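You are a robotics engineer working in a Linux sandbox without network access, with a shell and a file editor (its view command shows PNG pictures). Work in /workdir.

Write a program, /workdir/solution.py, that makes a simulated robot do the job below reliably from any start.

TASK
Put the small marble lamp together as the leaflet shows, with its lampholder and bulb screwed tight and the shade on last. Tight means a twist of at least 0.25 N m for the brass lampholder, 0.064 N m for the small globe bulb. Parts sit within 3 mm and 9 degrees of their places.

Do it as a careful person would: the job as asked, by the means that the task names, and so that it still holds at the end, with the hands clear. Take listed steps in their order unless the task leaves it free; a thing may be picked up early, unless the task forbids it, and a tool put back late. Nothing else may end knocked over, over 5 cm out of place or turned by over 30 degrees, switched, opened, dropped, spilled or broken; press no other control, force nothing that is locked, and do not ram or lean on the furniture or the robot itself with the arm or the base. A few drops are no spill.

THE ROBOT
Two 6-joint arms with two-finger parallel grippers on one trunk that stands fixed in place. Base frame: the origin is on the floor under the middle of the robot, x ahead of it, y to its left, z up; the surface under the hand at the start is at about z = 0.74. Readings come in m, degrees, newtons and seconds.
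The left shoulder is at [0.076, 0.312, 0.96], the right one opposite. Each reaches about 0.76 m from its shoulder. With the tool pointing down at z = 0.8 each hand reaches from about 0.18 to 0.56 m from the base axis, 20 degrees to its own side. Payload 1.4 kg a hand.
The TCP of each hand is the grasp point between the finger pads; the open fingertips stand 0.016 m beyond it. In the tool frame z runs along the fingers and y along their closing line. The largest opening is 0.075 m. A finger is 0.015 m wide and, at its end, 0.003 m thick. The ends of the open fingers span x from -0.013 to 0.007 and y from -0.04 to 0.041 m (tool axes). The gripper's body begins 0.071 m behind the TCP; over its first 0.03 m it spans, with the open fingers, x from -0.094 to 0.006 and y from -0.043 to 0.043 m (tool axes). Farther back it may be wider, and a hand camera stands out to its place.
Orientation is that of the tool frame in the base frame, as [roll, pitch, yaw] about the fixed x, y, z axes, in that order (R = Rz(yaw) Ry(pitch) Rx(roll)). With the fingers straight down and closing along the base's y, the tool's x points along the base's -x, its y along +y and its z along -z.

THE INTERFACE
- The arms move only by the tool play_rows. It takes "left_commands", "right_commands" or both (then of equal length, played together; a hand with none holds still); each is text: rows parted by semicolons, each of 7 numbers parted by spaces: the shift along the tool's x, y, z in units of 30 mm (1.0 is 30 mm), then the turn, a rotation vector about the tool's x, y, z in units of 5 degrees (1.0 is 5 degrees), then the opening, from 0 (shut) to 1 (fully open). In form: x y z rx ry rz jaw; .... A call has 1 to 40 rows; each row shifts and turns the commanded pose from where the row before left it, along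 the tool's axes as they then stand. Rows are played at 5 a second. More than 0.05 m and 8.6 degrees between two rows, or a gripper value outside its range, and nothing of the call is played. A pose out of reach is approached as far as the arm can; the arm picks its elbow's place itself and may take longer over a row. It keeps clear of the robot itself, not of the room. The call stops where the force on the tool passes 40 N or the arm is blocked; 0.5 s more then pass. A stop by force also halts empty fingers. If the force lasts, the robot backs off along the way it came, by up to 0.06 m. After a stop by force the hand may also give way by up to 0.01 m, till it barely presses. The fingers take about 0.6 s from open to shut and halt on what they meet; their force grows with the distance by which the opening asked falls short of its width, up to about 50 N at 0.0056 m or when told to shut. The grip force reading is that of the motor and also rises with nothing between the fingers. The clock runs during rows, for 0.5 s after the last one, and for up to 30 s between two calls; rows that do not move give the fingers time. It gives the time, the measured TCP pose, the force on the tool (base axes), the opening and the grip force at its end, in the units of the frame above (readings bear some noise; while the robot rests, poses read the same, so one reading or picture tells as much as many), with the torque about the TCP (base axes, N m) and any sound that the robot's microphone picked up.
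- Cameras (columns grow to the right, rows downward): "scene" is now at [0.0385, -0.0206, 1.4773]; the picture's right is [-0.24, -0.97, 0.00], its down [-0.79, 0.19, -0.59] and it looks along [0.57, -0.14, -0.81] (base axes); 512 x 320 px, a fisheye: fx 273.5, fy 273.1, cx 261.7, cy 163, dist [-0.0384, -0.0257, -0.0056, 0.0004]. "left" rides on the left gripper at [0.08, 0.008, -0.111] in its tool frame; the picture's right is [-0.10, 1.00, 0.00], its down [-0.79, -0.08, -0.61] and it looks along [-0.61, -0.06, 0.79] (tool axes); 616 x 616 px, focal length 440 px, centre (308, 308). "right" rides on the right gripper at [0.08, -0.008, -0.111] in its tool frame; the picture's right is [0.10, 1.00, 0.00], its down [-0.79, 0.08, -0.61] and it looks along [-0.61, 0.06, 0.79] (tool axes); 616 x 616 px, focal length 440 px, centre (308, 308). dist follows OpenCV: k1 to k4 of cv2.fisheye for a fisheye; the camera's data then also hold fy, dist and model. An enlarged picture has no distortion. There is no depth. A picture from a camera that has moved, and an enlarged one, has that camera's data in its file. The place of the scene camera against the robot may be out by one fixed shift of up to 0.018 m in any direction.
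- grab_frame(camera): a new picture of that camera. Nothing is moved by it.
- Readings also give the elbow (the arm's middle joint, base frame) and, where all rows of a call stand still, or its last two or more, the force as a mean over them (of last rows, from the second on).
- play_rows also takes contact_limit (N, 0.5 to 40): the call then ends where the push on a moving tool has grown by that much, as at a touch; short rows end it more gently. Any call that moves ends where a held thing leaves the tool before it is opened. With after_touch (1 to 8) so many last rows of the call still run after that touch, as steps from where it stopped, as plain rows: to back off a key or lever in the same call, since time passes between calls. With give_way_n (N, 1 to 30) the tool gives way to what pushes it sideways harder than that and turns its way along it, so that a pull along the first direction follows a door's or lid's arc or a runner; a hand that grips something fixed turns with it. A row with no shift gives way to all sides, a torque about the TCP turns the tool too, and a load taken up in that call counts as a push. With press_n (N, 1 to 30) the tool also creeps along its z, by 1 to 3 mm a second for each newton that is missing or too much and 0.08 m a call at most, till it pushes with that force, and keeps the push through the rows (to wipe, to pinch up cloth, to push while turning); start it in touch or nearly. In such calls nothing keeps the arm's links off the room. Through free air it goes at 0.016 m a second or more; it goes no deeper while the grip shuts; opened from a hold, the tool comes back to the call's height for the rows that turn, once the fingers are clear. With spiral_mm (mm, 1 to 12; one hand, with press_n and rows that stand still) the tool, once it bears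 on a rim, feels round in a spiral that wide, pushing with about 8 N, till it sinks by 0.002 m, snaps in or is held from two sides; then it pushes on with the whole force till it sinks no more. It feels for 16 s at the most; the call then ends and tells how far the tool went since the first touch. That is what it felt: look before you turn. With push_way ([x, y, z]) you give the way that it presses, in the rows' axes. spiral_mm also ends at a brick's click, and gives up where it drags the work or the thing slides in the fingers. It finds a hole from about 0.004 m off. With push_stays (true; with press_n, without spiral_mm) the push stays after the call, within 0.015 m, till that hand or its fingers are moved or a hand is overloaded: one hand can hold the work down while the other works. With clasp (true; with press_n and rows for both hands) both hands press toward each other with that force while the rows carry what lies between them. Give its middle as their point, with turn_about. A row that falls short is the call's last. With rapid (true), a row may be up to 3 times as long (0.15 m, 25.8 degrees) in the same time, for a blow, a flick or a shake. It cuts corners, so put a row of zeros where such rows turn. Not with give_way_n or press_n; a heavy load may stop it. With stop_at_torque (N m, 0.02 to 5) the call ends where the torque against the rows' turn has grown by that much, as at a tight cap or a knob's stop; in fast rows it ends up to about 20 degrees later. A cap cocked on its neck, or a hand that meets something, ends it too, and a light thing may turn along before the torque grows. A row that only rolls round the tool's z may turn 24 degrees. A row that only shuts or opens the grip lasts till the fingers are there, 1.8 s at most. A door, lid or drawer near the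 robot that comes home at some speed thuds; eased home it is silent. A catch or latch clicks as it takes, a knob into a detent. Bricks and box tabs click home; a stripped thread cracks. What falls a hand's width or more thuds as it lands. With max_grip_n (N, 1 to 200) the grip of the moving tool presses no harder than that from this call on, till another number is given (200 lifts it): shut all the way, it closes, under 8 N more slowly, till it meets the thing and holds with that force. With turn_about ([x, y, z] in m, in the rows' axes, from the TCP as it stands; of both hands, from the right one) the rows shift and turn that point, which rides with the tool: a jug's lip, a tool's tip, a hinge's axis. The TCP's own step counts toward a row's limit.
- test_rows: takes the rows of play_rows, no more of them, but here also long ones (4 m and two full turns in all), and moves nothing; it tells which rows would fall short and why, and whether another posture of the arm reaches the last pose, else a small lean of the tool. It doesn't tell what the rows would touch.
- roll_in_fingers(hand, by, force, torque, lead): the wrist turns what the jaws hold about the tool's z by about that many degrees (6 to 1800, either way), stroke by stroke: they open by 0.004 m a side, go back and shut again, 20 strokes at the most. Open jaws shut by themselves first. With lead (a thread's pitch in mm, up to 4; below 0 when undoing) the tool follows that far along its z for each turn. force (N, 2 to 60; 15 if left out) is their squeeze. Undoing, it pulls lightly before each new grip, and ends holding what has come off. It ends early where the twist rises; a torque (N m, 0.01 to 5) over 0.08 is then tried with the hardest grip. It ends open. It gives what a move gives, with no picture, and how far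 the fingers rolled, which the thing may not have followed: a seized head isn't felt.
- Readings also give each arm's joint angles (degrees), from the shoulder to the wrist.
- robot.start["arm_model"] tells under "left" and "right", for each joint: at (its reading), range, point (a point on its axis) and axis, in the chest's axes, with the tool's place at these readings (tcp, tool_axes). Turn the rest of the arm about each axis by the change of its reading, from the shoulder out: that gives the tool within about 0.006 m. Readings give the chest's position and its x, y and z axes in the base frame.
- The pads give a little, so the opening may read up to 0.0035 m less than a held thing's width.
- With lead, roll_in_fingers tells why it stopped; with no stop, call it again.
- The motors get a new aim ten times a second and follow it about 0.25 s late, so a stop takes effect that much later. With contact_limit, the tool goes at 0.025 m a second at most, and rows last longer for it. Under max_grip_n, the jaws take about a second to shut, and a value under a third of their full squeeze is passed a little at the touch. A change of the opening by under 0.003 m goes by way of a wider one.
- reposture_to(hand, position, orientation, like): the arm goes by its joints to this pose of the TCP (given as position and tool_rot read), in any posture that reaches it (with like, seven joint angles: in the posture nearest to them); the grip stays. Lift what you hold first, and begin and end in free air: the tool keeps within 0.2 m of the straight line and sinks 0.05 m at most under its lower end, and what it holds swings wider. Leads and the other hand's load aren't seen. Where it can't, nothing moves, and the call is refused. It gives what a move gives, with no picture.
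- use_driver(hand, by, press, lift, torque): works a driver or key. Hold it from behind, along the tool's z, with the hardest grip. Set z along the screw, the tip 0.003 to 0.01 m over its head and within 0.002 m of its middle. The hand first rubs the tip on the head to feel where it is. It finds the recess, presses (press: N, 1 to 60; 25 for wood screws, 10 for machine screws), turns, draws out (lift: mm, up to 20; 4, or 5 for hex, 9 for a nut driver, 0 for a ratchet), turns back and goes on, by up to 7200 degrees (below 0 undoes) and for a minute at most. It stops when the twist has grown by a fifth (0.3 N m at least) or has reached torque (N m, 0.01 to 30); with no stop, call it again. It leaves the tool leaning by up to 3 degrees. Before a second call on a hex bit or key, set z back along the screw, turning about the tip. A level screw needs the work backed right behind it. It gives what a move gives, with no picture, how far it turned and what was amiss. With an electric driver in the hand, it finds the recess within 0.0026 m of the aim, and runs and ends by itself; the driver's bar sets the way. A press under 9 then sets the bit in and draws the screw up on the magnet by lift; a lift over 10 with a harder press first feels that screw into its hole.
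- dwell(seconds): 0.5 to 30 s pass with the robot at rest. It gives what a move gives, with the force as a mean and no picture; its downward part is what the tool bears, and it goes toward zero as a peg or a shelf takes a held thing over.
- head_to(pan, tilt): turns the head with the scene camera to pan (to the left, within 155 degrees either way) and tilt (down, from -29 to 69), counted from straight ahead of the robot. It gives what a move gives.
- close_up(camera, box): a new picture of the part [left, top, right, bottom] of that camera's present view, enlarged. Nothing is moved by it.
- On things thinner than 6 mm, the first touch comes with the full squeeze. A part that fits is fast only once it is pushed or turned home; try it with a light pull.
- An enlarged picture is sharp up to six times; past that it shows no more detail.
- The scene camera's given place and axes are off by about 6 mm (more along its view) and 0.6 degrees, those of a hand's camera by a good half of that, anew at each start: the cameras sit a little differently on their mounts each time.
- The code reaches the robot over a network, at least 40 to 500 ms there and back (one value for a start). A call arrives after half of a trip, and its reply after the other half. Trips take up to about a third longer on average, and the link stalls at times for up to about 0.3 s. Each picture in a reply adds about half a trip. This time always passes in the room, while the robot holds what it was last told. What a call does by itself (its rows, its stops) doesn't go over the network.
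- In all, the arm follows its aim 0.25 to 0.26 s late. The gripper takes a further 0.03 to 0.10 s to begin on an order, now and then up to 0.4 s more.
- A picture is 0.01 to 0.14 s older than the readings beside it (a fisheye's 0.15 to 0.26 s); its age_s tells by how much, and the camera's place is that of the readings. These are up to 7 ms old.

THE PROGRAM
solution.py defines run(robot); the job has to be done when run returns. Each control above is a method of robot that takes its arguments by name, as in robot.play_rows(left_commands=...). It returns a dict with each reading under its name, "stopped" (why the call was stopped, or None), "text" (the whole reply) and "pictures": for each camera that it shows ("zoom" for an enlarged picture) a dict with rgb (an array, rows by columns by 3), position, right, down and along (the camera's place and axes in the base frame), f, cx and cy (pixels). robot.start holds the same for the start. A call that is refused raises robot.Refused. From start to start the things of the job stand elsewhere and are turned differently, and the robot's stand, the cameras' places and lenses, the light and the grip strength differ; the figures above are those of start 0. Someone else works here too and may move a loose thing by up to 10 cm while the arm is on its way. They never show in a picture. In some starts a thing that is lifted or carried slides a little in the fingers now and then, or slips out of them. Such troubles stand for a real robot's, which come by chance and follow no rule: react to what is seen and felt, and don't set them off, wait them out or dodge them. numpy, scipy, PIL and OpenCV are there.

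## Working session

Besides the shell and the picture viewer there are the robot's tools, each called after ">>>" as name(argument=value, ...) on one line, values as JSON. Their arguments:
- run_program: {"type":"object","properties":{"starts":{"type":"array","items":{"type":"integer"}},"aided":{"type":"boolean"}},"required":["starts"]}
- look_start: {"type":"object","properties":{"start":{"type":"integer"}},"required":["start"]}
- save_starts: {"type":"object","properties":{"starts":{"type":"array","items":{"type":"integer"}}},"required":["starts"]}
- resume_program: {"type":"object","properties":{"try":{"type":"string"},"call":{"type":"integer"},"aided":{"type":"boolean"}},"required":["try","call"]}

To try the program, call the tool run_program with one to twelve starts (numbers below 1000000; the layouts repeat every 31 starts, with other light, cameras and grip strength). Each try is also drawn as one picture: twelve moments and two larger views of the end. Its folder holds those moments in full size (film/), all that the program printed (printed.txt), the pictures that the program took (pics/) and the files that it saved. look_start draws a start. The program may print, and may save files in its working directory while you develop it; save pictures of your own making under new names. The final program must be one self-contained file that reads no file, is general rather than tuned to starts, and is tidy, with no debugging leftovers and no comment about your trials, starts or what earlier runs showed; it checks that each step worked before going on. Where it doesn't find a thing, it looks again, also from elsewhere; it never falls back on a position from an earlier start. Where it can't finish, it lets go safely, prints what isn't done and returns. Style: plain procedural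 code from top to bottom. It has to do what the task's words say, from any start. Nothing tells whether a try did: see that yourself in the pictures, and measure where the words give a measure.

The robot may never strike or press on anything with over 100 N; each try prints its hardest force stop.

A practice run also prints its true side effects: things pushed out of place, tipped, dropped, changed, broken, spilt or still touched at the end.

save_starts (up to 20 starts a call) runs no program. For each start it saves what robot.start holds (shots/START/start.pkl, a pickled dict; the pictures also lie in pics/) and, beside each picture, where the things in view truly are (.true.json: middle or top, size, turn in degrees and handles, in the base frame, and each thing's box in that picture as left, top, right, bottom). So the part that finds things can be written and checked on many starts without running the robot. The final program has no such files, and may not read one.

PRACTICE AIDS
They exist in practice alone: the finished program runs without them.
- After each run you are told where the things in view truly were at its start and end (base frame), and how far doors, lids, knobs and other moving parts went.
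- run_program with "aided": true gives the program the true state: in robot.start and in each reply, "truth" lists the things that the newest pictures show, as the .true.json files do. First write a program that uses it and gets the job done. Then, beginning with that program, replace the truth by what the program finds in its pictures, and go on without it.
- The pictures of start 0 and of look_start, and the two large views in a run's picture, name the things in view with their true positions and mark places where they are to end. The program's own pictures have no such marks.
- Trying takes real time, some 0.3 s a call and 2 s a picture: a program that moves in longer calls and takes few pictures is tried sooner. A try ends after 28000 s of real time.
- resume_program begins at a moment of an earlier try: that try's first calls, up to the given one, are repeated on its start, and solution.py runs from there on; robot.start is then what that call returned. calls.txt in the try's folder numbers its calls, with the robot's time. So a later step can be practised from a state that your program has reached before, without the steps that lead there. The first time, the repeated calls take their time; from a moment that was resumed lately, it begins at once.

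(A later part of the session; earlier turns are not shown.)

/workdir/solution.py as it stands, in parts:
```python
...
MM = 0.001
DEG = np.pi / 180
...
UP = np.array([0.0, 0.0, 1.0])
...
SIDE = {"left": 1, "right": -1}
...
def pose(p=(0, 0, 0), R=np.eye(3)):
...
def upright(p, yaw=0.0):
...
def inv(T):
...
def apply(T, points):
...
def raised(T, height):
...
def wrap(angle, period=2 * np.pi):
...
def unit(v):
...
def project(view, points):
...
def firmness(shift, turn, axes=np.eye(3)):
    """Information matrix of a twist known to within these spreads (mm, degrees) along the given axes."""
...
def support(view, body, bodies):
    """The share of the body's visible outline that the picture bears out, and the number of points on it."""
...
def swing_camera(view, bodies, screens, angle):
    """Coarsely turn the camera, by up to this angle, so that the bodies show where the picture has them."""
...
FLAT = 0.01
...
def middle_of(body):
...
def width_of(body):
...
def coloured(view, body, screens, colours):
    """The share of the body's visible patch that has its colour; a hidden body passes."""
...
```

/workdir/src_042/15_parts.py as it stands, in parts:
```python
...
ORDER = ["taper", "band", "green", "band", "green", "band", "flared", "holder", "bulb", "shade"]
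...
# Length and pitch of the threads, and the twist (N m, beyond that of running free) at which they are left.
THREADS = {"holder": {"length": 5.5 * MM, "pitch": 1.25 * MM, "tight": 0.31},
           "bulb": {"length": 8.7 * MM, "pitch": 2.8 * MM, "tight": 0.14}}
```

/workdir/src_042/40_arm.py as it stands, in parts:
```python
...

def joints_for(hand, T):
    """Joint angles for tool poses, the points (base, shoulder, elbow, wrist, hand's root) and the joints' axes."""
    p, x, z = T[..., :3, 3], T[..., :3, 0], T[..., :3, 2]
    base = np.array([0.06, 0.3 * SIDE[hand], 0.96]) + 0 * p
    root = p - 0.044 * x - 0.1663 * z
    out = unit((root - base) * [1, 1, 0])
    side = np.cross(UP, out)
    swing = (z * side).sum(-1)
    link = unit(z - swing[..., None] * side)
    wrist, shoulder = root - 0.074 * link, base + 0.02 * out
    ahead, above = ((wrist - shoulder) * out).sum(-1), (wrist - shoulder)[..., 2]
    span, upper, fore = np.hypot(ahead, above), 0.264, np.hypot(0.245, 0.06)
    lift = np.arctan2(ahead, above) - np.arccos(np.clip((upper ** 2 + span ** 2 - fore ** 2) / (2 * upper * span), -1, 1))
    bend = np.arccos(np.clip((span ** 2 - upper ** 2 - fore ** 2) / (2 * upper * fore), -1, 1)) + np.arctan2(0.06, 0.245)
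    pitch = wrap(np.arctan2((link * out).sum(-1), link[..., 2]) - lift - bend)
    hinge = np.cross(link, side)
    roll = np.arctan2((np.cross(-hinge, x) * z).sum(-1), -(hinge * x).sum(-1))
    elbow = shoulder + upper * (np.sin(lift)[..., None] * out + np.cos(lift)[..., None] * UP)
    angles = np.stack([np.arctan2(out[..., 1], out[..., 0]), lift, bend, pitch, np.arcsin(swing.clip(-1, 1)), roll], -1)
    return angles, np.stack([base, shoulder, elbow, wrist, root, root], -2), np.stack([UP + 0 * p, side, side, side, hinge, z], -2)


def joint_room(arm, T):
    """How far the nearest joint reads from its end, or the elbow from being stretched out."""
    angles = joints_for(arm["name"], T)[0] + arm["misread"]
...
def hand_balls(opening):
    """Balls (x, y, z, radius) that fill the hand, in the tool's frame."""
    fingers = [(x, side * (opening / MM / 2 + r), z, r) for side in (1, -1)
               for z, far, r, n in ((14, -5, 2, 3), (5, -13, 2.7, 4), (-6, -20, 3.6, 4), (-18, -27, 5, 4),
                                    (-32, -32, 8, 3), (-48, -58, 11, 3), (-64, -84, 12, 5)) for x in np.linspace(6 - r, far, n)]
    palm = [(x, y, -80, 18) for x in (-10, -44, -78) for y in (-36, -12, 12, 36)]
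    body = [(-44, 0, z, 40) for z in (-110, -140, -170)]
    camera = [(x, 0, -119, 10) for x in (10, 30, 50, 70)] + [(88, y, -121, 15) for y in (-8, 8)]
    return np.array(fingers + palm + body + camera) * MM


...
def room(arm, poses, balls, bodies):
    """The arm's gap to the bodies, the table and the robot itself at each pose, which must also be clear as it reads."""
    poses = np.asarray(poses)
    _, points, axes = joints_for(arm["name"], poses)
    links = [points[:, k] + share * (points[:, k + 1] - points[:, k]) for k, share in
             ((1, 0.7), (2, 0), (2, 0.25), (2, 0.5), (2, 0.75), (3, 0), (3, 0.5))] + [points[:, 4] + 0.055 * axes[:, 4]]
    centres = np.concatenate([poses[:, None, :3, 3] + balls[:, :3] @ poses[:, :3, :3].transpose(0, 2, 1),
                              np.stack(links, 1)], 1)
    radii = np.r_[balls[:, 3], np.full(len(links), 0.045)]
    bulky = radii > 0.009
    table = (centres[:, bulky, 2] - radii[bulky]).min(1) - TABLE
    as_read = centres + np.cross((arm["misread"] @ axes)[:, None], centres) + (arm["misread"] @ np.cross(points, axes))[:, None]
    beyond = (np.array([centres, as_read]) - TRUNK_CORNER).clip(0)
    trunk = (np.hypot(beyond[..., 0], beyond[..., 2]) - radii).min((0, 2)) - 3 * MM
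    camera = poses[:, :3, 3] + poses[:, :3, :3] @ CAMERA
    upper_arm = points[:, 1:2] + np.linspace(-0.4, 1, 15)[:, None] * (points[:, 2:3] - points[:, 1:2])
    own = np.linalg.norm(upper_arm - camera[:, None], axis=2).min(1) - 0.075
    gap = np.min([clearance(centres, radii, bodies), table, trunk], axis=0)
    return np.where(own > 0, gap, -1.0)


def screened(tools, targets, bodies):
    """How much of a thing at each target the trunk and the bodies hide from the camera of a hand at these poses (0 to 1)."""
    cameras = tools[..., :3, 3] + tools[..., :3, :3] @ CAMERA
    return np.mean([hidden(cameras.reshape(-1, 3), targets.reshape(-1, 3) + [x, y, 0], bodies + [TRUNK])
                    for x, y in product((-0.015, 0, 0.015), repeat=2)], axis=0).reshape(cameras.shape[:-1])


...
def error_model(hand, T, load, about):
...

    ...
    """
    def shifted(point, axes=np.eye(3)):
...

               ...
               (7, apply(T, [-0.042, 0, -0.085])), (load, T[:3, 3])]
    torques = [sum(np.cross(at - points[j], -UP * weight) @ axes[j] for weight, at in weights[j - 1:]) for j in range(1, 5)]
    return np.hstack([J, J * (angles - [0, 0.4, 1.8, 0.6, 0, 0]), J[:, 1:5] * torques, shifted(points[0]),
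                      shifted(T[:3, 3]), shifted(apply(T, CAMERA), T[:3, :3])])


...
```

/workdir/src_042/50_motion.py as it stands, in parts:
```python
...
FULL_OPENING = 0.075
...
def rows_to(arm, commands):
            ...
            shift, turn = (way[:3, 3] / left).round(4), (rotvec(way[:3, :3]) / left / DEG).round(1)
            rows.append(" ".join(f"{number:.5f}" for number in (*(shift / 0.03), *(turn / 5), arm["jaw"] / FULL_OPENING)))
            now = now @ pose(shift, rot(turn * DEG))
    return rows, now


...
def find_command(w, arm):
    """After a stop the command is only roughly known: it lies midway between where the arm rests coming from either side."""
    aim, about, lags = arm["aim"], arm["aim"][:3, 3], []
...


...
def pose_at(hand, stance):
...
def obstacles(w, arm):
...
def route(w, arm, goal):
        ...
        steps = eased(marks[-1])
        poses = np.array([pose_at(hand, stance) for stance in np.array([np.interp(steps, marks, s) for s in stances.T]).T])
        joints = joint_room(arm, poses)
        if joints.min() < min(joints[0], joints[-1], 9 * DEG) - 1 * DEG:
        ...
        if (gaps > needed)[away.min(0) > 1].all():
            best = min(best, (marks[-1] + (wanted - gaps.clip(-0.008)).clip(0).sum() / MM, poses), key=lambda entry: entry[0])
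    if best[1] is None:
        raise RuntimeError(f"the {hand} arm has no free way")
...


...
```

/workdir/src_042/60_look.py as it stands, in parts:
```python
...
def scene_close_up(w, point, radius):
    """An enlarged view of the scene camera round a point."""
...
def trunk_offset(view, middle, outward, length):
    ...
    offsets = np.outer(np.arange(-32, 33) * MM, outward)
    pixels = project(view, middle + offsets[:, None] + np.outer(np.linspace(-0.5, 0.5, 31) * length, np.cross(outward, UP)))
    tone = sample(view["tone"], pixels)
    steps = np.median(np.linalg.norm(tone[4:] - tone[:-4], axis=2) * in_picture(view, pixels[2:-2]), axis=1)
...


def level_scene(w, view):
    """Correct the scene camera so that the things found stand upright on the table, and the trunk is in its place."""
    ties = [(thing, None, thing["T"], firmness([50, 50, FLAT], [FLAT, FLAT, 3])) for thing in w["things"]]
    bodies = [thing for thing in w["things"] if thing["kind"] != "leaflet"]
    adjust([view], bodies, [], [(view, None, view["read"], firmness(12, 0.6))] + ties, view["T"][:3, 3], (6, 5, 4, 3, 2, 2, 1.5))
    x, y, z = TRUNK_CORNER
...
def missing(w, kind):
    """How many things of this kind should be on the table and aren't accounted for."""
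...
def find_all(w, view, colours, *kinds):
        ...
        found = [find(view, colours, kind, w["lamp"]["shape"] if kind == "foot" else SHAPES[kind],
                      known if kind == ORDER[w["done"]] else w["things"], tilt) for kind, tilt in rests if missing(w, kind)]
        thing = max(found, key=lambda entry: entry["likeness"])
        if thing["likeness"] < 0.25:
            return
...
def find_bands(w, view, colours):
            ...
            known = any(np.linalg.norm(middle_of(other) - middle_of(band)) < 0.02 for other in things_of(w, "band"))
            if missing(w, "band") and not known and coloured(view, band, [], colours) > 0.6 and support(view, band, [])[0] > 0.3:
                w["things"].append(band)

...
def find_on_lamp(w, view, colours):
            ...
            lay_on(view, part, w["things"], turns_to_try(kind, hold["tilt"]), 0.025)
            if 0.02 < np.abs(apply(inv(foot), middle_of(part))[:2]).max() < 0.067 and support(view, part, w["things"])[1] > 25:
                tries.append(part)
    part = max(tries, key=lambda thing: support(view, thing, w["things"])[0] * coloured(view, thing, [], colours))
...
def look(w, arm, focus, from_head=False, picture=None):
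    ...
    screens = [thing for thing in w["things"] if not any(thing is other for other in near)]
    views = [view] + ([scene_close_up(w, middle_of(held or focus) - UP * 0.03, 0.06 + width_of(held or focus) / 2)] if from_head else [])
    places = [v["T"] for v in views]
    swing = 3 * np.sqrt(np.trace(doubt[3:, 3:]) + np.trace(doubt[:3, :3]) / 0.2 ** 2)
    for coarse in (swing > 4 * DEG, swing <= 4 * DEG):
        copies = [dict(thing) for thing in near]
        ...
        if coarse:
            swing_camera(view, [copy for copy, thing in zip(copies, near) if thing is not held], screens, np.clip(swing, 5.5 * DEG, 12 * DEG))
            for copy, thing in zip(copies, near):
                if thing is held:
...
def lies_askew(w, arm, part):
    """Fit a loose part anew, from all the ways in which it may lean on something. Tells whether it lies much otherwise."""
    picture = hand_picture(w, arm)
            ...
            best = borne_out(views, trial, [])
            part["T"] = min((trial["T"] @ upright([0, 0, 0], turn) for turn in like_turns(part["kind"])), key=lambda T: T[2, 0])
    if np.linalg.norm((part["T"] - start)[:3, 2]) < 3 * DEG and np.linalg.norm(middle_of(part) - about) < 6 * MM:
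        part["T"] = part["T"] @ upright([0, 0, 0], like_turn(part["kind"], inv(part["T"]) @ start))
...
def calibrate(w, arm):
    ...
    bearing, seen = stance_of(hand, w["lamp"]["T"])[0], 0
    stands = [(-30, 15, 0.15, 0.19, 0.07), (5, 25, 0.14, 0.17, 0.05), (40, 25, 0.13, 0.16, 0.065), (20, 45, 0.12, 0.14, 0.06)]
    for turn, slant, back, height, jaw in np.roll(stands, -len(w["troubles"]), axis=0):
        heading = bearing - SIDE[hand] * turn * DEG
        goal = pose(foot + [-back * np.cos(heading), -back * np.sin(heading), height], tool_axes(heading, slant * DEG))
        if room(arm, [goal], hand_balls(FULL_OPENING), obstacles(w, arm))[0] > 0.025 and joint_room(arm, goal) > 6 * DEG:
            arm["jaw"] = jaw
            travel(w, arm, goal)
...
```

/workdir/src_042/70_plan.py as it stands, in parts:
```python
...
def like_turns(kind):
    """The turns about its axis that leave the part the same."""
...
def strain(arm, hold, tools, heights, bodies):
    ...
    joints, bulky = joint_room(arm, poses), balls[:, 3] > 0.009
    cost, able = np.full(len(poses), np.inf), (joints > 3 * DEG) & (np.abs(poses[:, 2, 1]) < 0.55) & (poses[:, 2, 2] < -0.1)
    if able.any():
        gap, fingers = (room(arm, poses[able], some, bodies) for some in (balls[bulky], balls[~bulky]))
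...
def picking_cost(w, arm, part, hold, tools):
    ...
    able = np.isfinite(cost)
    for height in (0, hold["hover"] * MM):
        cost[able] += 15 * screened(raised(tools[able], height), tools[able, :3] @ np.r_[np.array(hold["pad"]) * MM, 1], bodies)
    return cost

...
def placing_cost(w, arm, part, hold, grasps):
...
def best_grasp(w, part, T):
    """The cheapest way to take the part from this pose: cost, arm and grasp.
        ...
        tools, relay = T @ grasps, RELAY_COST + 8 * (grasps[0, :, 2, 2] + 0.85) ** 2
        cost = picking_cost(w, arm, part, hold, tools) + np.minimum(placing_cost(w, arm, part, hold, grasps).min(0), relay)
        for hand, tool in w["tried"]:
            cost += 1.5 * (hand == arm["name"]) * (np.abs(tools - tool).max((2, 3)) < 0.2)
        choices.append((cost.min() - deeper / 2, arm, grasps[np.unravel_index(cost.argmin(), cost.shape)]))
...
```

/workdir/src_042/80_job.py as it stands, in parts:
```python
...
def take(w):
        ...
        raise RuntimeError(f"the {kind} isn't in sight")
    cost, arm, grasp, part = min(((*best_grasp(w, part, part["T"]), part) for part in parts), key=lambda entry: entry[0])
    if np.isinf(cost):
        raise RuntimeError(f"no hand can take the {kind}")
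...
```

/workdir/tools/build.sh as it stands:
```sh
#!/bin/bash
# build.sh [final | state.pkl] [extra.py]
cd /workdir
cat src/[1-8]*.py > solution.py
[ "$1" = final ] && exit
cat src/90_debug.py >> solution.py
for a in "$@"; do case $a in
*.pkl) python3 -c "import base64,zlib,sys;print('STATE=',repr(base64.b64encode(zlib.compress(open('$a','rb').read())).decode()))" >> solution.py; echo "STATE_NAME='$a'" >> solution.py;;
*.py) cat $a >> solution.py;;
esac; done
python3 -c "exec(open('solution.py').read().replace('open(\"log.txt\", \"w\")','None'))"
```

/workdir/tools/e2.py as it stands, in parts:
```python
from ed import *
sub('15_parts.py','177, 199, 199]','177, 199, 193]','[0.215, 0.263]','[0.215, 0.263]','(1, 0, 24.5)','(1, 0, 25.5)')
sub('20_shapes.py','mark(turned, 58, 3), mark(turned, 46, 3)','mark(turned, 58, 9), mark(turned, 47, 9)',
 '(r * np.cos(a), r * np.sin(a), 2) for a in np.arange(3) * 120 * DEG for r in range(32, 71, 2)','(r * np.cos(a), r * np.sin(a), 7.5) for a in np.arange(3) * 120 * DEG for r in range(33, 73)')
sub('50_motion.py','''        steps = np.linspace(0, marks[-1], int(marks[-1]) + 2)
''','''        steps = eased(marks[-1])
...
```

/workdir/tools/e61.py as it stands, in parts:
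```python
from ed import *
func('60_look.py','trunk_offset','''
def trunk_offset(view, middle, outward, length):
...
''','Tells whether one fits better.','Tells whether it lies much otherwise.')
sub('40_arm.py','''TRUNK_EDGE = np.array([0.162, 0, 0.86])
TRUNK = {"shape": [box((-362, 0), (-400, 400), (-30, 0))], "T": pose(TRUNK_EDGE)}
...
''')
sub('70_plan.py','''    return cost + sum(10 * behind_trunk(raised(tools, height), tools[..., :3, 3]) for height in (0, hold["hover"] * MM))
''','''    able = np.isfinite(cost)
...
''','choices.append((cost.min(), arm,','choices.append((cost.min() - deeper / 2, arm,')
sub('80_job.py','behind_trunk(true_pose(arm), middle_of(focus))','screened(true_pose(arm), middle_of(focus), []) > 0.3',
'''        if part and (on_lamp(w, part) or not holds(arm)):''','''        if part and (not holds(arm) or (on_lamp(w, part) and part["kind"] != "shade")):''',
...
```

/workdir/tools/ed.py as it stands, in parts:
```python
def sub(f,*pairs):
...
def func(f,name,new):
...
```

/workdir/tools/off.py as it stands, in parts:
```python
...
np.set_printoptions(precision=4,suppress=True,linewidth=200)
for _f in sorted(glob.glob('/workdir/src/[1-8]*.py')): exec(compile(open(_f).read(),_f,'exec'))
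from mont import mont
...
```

```bash
cd /workdir && cat src/90_debug.py; cat tools/sm.sh; cat tools/ed.py; ls runs | tail -15
```

```text
# ================================================================ practice only
import pickle, time, traceback, os, base64, zlib
np.set_printoptions(precision=4, suppress=True, linewidth=220)
DBG = {"n": 0, "calls": 0, "log": open("log.txt", "w"), "truth": {}, "w": None}
U6 = np.repeat([MM, DEG], 3)
KIND = {'tall marble taper': 'taper', 'brass band': 'band', 'green marble block': 'green', 'flared marble block': 'flared', 'small linen lampshade': 'shade', 'brass lampholder': 'holder', 'small globe bulb': 'bulb', 'marble lamp foot': 'foot'}
def log(*a):
    print(f"[{DBG['calls']}]", *a, file=DBG["log"], flush=True)
def fmt(T):
    return f"{(T[:3,3]/MM).round(1)} yaw {yaw_of(T)/DEG:.1f} lean {lean_of(T)/DEG:.1f}"
def dbg_draw(view, bodies, screens=[]):
    im = np.ascontiguousarray(view['rgb'][..., ::-1]).astype(np.uint8)
    for b in bodies:
        p, _ = outline(view, b, bodies + screens, 5)
        for u, v in project(view, p): cv2.circle(im, (int(round(u * 16)), int(round(v * 16))), 12, (0, 0, 255), -1, cv2.LINE_AA, 4)
    return im
def dbg_save(name, ims):
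    h = max(i.shape[0] for i in ims)
    cv2.imwrite(f"o{DBG['calls']:04d}_{name}.jpg", np.hstack([np.pad(i, ((0, h - i.shape[0]), (0, 0), (0, 0))) for i in ims]), [1, 88])
class Spy:
    def __init__(s, r): s.r = r; s.start = r.start; s.Refused = r.Refused
    def __getattr__(s, name):
        def f(**k):
            r = getattr(s.r, name)(**k); DBG["calls"] += 1; DBG["reply"] = r
            if r.get("truth") and r.get("pictures"): DBG["truth"] = r["truth"] + (DBG["truth"] if DBG.get("tcall") == DBG["calls"] - 1 else []); DBG["tcall"] = DBG["calls"]
            for t in r.get("truth") or [] if r.get("pictures") else []:
                old = DBG.setdefault("places", {}).setdefault(t["name"], [])
                if t["foot_top_z"][0] < 0.758 and not any(np.linalg.norm(np.array(t["centre"]) - c) < 0.004 for c in old):
                    if DBG["calls"] > 10 and old: log("   ** MOVED", t["name"], t["centre"], t["yaw"], t["tilt"])
                    old.append(np.array(t["centre"]))
            if name not in ("grab_frame", "close_up", "test_rows"):
                DBG["move"] = r
                ex = ' | '.join(l for l in r['text'].split('\n') if not l.startswith(('left_', 'right_', 'time', 'chest', 'head', 'truth')) and 'joints allow' not in l)
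                if ex or r["stopped"]: log("   !!", name, r["stopped"], ex[:400])
            return r
        return f
def hook(name):
    def deco(g):
        f = globals().get(name)
        if f: globals()[name] = lambda *a, **k: g(f, *a, **k)
    return deco
def truth_of(thing):
    ts = [t for t in DBG["truth"] if KIND.get(t["name"]) == thing["kind"]]
    if not ts: return ""
    t = min(ts, key=lambda t: np.linalg.norm(t["centre"] - middle_of(thing)))
    return f" TRUE {t['centre']} yaw {t['yaw']} tilt {t['tilt']} z {t['foot_top_z']} diff {((middle_of(thing) - t['centre']) / MM).round(1)}"
@hook("play")
def _(f, w, arm, commands, **k):
    out = f(w, arm, commands, **k); r = DBG["move"]; h = arm["name"]
    if arm["held"]: DBG.setdefault("twists", []).append(arm["twist"])
    log(f"     {h[0]} t{r['time']:.0f} n{len(commands)} true {(true_pose(arm)[:3,3]/MM).round(1)} yaw {yaw_of(true_pose(arm))/DEG:.1f} lag {(twist_between(arm['aim'], arm['read'], arm['read'][:3,3])/U6).round(1)} F {felt(arm)[:3].round(1)} T {felt(arm)[3:].round(2)} Tz {r[h+'_torque'][2]} o {arm['opening']/MM:.1f} g {r[h+'_finger_force']}", k or "")
    return out
@hook("survey")
def _(f, w, *a, **k):
    t = time.process_time(); out = f(w, *a, **k)
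    dbg_save("survey", [dbg_draw(DBG["table view"], w["things"])])
    log(f"survey cpu {time.process_time()-t:.1f}", (twist_between(np.eye(4), w["scene"], camera_pose(w["lens"])[:3, 3]) / U6).round(1))
    for th in w["things"]: log("  ", th["kind"], fmt(th["T"]), f"{th.get('likeness', 0):.2f}", truth_of(th))
    return out
@hook("route")
def _(f, w, arm, goal):
    t = time.process_time()
    try: return f(w, arm, goal)
    except RuntimeError: checkpoint(dict(w, goal=goal), "noway_" + arm["name"]); raise
    finally: DBG["route cpu"] = DBG.get("route cpu", 0) + time.process_time() - t
@hook("table_view")
def _(f, *a, **k):
    DBG["table view"] = f(*a, **k); return DBG["table view"]
@hook("adjust")
def _(f, views, bodies, screens, *a, **k):
    out = f(views, bodies, screens, *a, **k); DBG["fit"] = views, bodies, screens; return out
@hook("see_fingers")
def _(f, arm, picture):
    out = f(arm, picture); (v,), b, _s = DBG["fit"]
    dbg_save("fingers", [dbg_draw(v, b)]); log("fingers", [round(support(v, x, [])[0], 2) for x in b], (arm["errors"][MOUNT] / U6).round(1))
    return out
@hook("look")
def _(f, w, arm, focus, *a, **k):
    T0 = true_pose(arm); g0 = arm.get("grip"); F0 = focus["T"]; t = time.process_time(); ok = f(w, arm, focus, *a, **k); t = time.process_time() - t
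    views, copies, screens = DBG["fit"]
    dbg_save("look", [dbg_draw(v, copies, screens) for v in views])
    kinds = (focus["kind"], arm["held"] and arm["held"]["kind"])
    log("look", arm["name"], focus["kind"], ok, f"cpu {t:.1f}", [(c["kind"], *[f"{s:.2f}/{n}" for s, n in (support(v, c, copies + screens) for v in views)]) for c in copies if c["kind"] in kinds],
        "tool", (twist_between(T0, true_pose(arm), T0[:3, 3]) / U6).round(1), "focus", (twist_between(F0, focus["T"], F0[:3, 3]) / U6).round(1)[[0, 1, 2, 5]], truth_of(focus))
    if arm["held"]: log("    held", fmt(arm["held"]["T"]), "in hand", (twist_between(g0, arm["grip"], np.zeros(3)) / U6).round(1), "to lamp", (apply(inv(w["lamp"]["T"]), arm["held"]["T"][:3, 3]) / MM).round(1), truth_of(arm["held"]))
    return ok
@hook("see_spokes")
def _(f, w, shade):
    y = yaw_of(shade["T"]); f(w, shade); log("spokes", f"{y/DEG:.1f} -> {yaw_of(shade['T'])/DEG:.1f}", truth_of(shade))
@hook("fit_part")
def _(f, w):
    checkpoint(w, w["done"]); log("==== step", w["done"], ORDER[w["done"]])
    return f(w)
@hook("assemble")
def _(f, w):
    try:
        if DBG.pop("resumed", 0):
            while w["done"] < len(ORDER): fit_part(w)
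        else: f(w)
    except RuntimeError as e:
        log("TROUBLE", e, [fr.name for fr in traceback.extract_tb(e.__traceback__) if fr.name not in ("_", "<lambda>")]); checkpoint(w, "trouble"); raise
@hook("screw_in")
def _(f, w, arm, yaw):
    DBG["twists"] = []
    try: return f(w, arm, yaw)
    finally: log("screwed", len(DBG["twists"]), "median", np.median(DBG["twists"] or [0]), "last", DBG["twists"][-8:])
@hook("new_world")
def _(f, robot):
    if "STATE" in globals():
        w, DBG["calls"] = pickle.loads(zlib.decompress(base64.b64decode(STATE))); w["robot"] = robot; DBG["resumed"] = "trouble" not in STATE_NAME
        w.setdefault("troubles", [])
        for h in HANDS: w[h]["hold"] = w[h].get("hold") or hold_for(ORDER[w["done"]], np.eye(4)); w[h].setdefault("calibrated", True); w[h].setdefault("misread", np.zeros(6))
    else: w = f(robot)
    DBG["w"] = w
    return w
def checkpoint(w, name):
    pickle.dump(({k: v for k, v in w.items() if k not in ("robot", "last look")}, DBG["calls"]), open(f"state_{DBG['calls']}_{name}.pkl", "wb"))
@hook("run")
def _(f, robot):
    t = time.time()
    try: f(Spy(robot))
    except Exception:
        log(traceback.format_exc()); print(traceback.format_exc()[-900:])
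    log(f"real {time.time() - t:.0f} cpu {time.process_time():.0f} routes {DBG.get('route cpu', 0):.0f}")
#!/bin/bash
for d in $(ls -dv /workdir/runs/$1_start${2:-*}); do n=$(basename $d); echo "== $n $(tail -1 $d/log.txt)"; /workdir/tools/lg.sh $n | grep -E "TROUBLE|MOVED|screwed|!!| False |spokes.*z \[(0.9|1)" | sed -E 's/tool \[0\. .*//; s/; the commanded.*//; s/assemble fit_part //; s/diff.*//' | awk '{k=$0; sub(/^\[[0-9]+\]/,"",k); if (k!=p) print; p=k}' | cut -c1-${3:-150}; done
def sub(f,*pairs):
    f='/workdir/src/'+f;s=open(f).read()
    for a,b in zip(pairs[::2],pairs[1::2]):
        assert s.count(a)==1,(f,s.count(a),a)
        s=s.replace(a,b)
    open(f,'w').write(s)
def func(f,name,new):
    import re
    f='/workdir/src/'+f;s=open(f).read()
    m=re.search(r'^def '+name+r'\(.*?(?=^\S|\Z)',s,re.S|re.M) if 0 else re.search(r'^def '+name+r'\(.*\n(?:(?:[ \t].*)?\n)*',s,re.M)
    assert m,name
    s=s[:m.start()]+(new.strip('\n')+'\n\n\n' if new else '')+s[m.end():]
    open(f,'w').write(s.rstrip('\n')+'\n')
041_start96
041_start97
041_start98
042_start104
042_start105
042_start107
042_start108
042_start124
042_start126
042_start127
042_start128
042_start134
042_start137
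042_start94
042_start99
```

```bash
cd /workdir/tools && python3 - <<'E'
from ed import *
sub('15_parts.py','"pitch": 1.25 * MM, "tight": 0.31','"pitch": 1.25 * MM, "tight": 0.35')
func('40_arm.py','joints_for','''
def joints_for(hand, T):
    """Joint angles for tool poses, the points (base, shoulder, elbow, wrist, hand's root) and the joints' axes."""
    p, x, z = T[..., :3, 3], T[..., :3, 0], T[..., :3, 2]
    base = np.array([0.06, 0.3 * SIDE[hand], 0.96]) + 0 * p
    root = p - 0.044 * x - 0.1663 * z
    out = unit((root - base) * [1, 1, 0])
    side = np.cross(UP, out)
    swing = (z * side).sum(-1)
    link = unit(z - swing[..., None] * side)
    wrist, shoulder = root - 0.074 * link, base + 0.02 * out
    ahead, above = ((wrist - shoulder) * out).sum(-1), (wrist - shoulder)[..., 2]
    span, upper, fore = np.hypot(ahead, above), 0.264, np.hypot(0.245, 0.06)
    at_shoulder = np.arccos(np.clip((upper ** 2 + span ** 2 - fore ** 2) / (2 * upper * span), -1, 1))
    at_elbow = np.arccos(np.clip((span ** 2 - upper ** 2 - fore ** 2) / (2 * upper * fore), -1, 1))
    lean, bend = np.arctan2(ahead, above) - at_shoulder, at_elbow + np.arctan2(0.06, 0.245)
    pitch = wrap(np.arctan2((link * out).sum(-1), link[..., 2]) - lean - bend)
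    hinge = np.cross(link, side)
    roll = np.arctan2((np.cross(-hinge, x) * z).sum(-1), -(hinge * x).sum(-1))
    elbow = shoulder + upper * (np.sin(lean)[..., None] * out + np.cos(lean)[..., None] * UP)
    angles = [np.arctan2(out[..., 1], out[..., 0]), lean, bend, pitch, np.arcsin(swing.clip(-1, 1)), roll]
    points, axes = [base, shoulder, elbow, wrist, root, root], [UP + 0 * p, side, side, side, hinge, z]
    return np.stack(angles, -1), np.stack(points, -2), np.stack(axes, -2)
''')
sub('40_arm.py','''    fingers = [(x, side * (opening / MM / 2 + r), z, r) for side in (1, -1)
               for z, far, r, n in ((14, -5, 2, 3), (5, -13, 2.7, 4), (-6, -20, 3.6, 4), (-18, -27, 5, 4),
                                    (-32, -32, 8, 3), (-48, -58, 11, 3), (-64, -84, 12, 5)) for x in np.linspace(6 - r, far, n)]
''','''    rows = [(14, -5, 2, 3), (5, -13, 2.7, 4), (-6, -20, 3.6, 4), (-18, -27, 5, 4),
            (-32, -32, 8, 3), (-48, -58, 11, 3), (-64, -84, 12, 5)]
    fingers = [(x, side * (opening / MM / 2 + r), z, r)
               for side in (1, -1) for z, far, r, count in rows for x in np.linspace(6 - r, far, count)]
''',
'''"""The arm's gap to the bodies, the table and the robot itself at each pose, which must also be clear as it reads."""''',
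'''"""The arm's gap to the bodies, the table and the robot itself (also as it reads) at each pose."""''',
'''    as_read = centres + np.cross((arm["misread"] @ axes)[:, None], centres) + (arm["misread"] @ np.cross(points, axes))[:, None]
''','''    turn, shift = arm["misread"] @ axes, arm["misread"] @ np.cross(points, axes)
    as_read = centres + np.cross(turn[:, None], centres) + shift[:, None]
''',
'''"""How much of a thing at each target the trunk and the bodies hide from the camera of a hand at these poses (0 to 1)."""''',
'''"""The share of a thing at each target that the trunk and the bodies hide from a hand's camera at these poses."""''',
'''    torques = [sum(np.cross(at - points[j], -UP * weight) @ axes[j] for weight, at in weights[j - 1:]) for j in range(1, 5)]
''','''    torques = [sum(np.cross(at - points[j], -UP * weight) @ axes[j] for weight, at in weights[j - 1:])
               for j in range(1, 5)]
''')
sub('50_motion.py','''            rows.append(" ".join(f"{number:.5f}" for number in (*(shift / 0.03), *(turn / 5), arm["jaw"] / FULL_OPENING)))
''','''            row = [*(shift / 0.03), *(turn / 5), arm["jaw"] / FULL_OPENING]
            rows.append(" ".join(f"{number:.5f}" for number in row))
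''',
'''"""After a stop the command is only roughly known: it lies midway between where the arm rests coming from either side."""''',
'''"""Find the command anew after a stop: it lies midway between where the arm rests coming from either side."""''',
'''        poses = np.array([pose_at(hand, stance) for stance in np.array([np.interp(steps, marks, s) for s in stances.T]).T])
''','''        between = np.array([np.interp(steps, marks, values) for values in stances.T]).T
        poses = np.array([pose_at(hand, stance) for stance in between])
''',
'''            best = min(best, (marks[-1] + (wanted - gaps.clip(-0.008)).clip(0).sum() / MM, poses), key=lambda entry: entry[0])
''','''            cost = marks[-1] + (wanted - gaps.clip(-0.008)).clip(0).sum() / MM
            best = min(best, (cost, poses), key=lambda entry: entry[0])
''')
sub('60_look.py','''    pixels = project(view, middle + offsets[:, None] + np.outer(np.linspace(-0.5, 0.5, 31) * length, np.cross(outward, UP)))
''','''    edge = middle + np.outer(np.linspace(-0.5, 0.5, 31) * length, np.cross(outward, UP))
    pixels = project(view, edge + offsets[:, None])
''',
'''    ties = [(thing, None, thing["T"], firmness([50, 50, FLAT], [FLAT, FLAT, 3])) for thing in w["things"]]
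''','''    ties = [(view, None, view["read"], firmness(12, 0.6))]
    ties += [(thing, None, thing["T"], firmness([50, 50, FLAT], [FLAT, FLAT, 3])) for thing in w["things"]]
''',
'''[(view, None, view["read"], firmness(12, 0.6))] + ties, view["T"][:3, 3]''','''ties, view["T"][:3, 3]''',
'''                      known if kind == ORDER[w["done"]] else w["things"], tilt) for kind, tilt in rests if missing(w, kind)]
''','''                      known if kind == ORDER[w["done"]] else w["things"], tilt)
                 for kind, tilt in rests if missing(w, kind)]
''',
'''            if missing(w, "band") and not known and coloured(view, band, [], colours) > 0.6 and support(view, band, [])[0] > 0.3:
''','''            shows = coloured(view, band, [], colours) > 0.6 and support(view, band, [])[0] > 0.3
            if missing(w, "band") and shows and not known:
''',
'''            if 0.02 < np.abs(apply(inv(foot), middle_of(part))[:2]).max() < 0.067 and support(view, part, w["things"])[1] > 25:
''','''            on_plate = 0.02 < np.abs(apply(inv(foot), middle_of(part))[:2]).max() < 0.067
            if on_plate and support(view, part, w["things"])[1] > 25:
''',
'''    views = [view] + ([scene_close_up(w, middle_of(held or focus) - UP * 0.03, 0.06 + width_of(held or focus) / 2)] if from_head else [])
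''','''    views = [view]
    if from_head:
        views.append(scene_close_up(w, middle_of(held or focus) - UP * 0.03, 0.06 + width_of(held or focus) / 2))
''',
'''            swing_camera(view, [copy for copy, thing in zip(copies, near) if thing is not held], screens, np.clip(swing, 5.5 * DEG, 12 * DEG))
''','''            standing = [copy for copy, thing in zip(copies, near) if thing is not held]
            swing_camera(view, standing, screens, np.clip(swing, 5.5 * DEG, 12 * DEG))
''',
'''"""Fit a loose part anew, from all the ways in which it may lean on something. Tells whether it lies much otherwise."""''',
'''"""Fit a loose part anew, in all the ways that it may lean on something. Tells whether it lies much otherwise."""''',
'''            part["T"] = min((trial["T"] @ upright([0, 0, 0], turn) for turn in like_turns(part["kind"])), key=lambda T: T[2, 0])
''','''            alike = [trial["T"] @ upright([0, 0, 0], turn) for turn in like_turns(part["kind"])]
            part["T"] = min(alike, key=lambda T: T[2, 0])
''',
'''    stands = [(-30, 15, 0.15, 0.19, 0.07), (5, 25, 0.14, 0.17, 0.05), (40, 25, 0.13, 0.16, 0.065), (20, 45, 0.12, 0.14, 0.06)]
''','''    stands = [(-30, 15, 0.15, 0.19, 0.07), (5, 25, 0.14, 0.17, 0.05),
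              (40, 25, 0.13, 0.16, 0.065), (20, 45, 0.12, 0.14, 0.06)]
''',
'''        if room(arm, [goal], hand_balls(FULL_OPENING), obstacles(w, arm))[0] > 0.025 and joint_room(arm, goal) > 6 * DEG:
''','''        gap = room(arm, [goal], hand_balls(FULL_OPENING), obstacles(w, arm))[0]
        if gap > 0.025 and joint_room(arm, goal) > 6 * DEG:
''')
sub('70_plan.py','''    cost, able = np.full(len(poses), np.inf), (joints > 3 * DEG) & (np.abs(poses[:, 2, 1]) < 0.55) & (poses[:, 2, 2] < -0.1)
''','''    cost = np.full(len(poses), np.inf)
    able = (joints > 3 * DEG) & (np.abs(poses[:, 2, 1]) < 0.55) & (poses[:, 2, 2] < -0.1)
''',
'''    for height in (0, hold["hover"] * MM):
        cost[able] += 15 * screened(raised(tools[able], height), tools[able, :3] @ np.r_[np.array(hold["pad"]) * MM, 1], bodies)
''','''    pads = tools[able, :3] @ np.r_[np.array(hold["pad"]) * MM, 1]
    for height in (0, hold["hover"] * MM):
        cost[able] += 15 * screened(raised(tools[able], height), pads, bodies)
''',
'''        cost = picking_cost(w, arm, part, hold, tools) + np.minimum(placing_cost(w, arm, part, hold, grasps).min(0), relay)
''','''        cost = picking_cost(w, arm, part, hold, tools)
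        cost += np.minimum(placing_cost(w, arm, part, hold, grasps).min(0), relay)
''')
sub('80_job.py','''    cost, arm, grasp, part = min(((*best_grasp(w, part, part["T"]), part) for part in parts), key=lambda entry: entry[0])
''','''    choices = [(*best_grasp(w, part, part["T"]), part) for part in parts]
    cost, arm, grasp, part = min(choices, key=lambda entry: entry[0])
''')
import glob,re
for f in sorted(glob.glob('/workdir/src/[1-8]*.py')):
    s=open(f).read().strip('\n')+'\n'
    s=re.sub(r'\n{4,}','\n\n\n',s)
    if '10_base' not in f: s='\n\n'+s
    open(f,'w').write(s)
E
cd /workdir && tools/build.sh final && awk 'length>120' solution.py; grep -c '' solution.py; python3 -c "
import re
s=open('solution.py').read(); print(len(re.findall(r'\n{4,}',s)), len(re.findall(r'[^\n]\n\ndef ',s)))
exec(s)"; grep -n -B2 -A1 '^# -----' solution.py | head -60
```

```text
1808
0 5
20-
21-
22:# ---------------------------------------------------------------- poses
23-
--
84-
85-
86:# ---------------------------------------------------------------- the lamp
87-
--
133-
134-
135:# ---------------------------------------------------------------- shapes (given in millimetres)
136-
--
211-
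212-
213:# ---------------------------------------------------------------- fitting shapes to pictures
214-
--
414-
415-
416:# ---------------------------------------------------------------- finding things on the table
417-
--
584-
585-
586:# ---------------------------------------------------------------- the arm's geometry
587-
--
752-
753-
754:# ---------------------------------------------------------------- moving
755-
--
1018-
1019-
1020:# ---------------------------------------------------------------- looking
1021-
--
1376-
1377-
1378:# ---------------------------------------------------------------- choosing grasps
1379-
--
1512-
1513-
1514:# ---------------------------------------------------------------- handling the parts
1515-
--
1743-
1744-
1745:# ---------------------------------------------------------------- the job
1746-
```

```bash
cd /workdir && cp -r src src_043 && tools/build.sh
```

```text
(no output)
```

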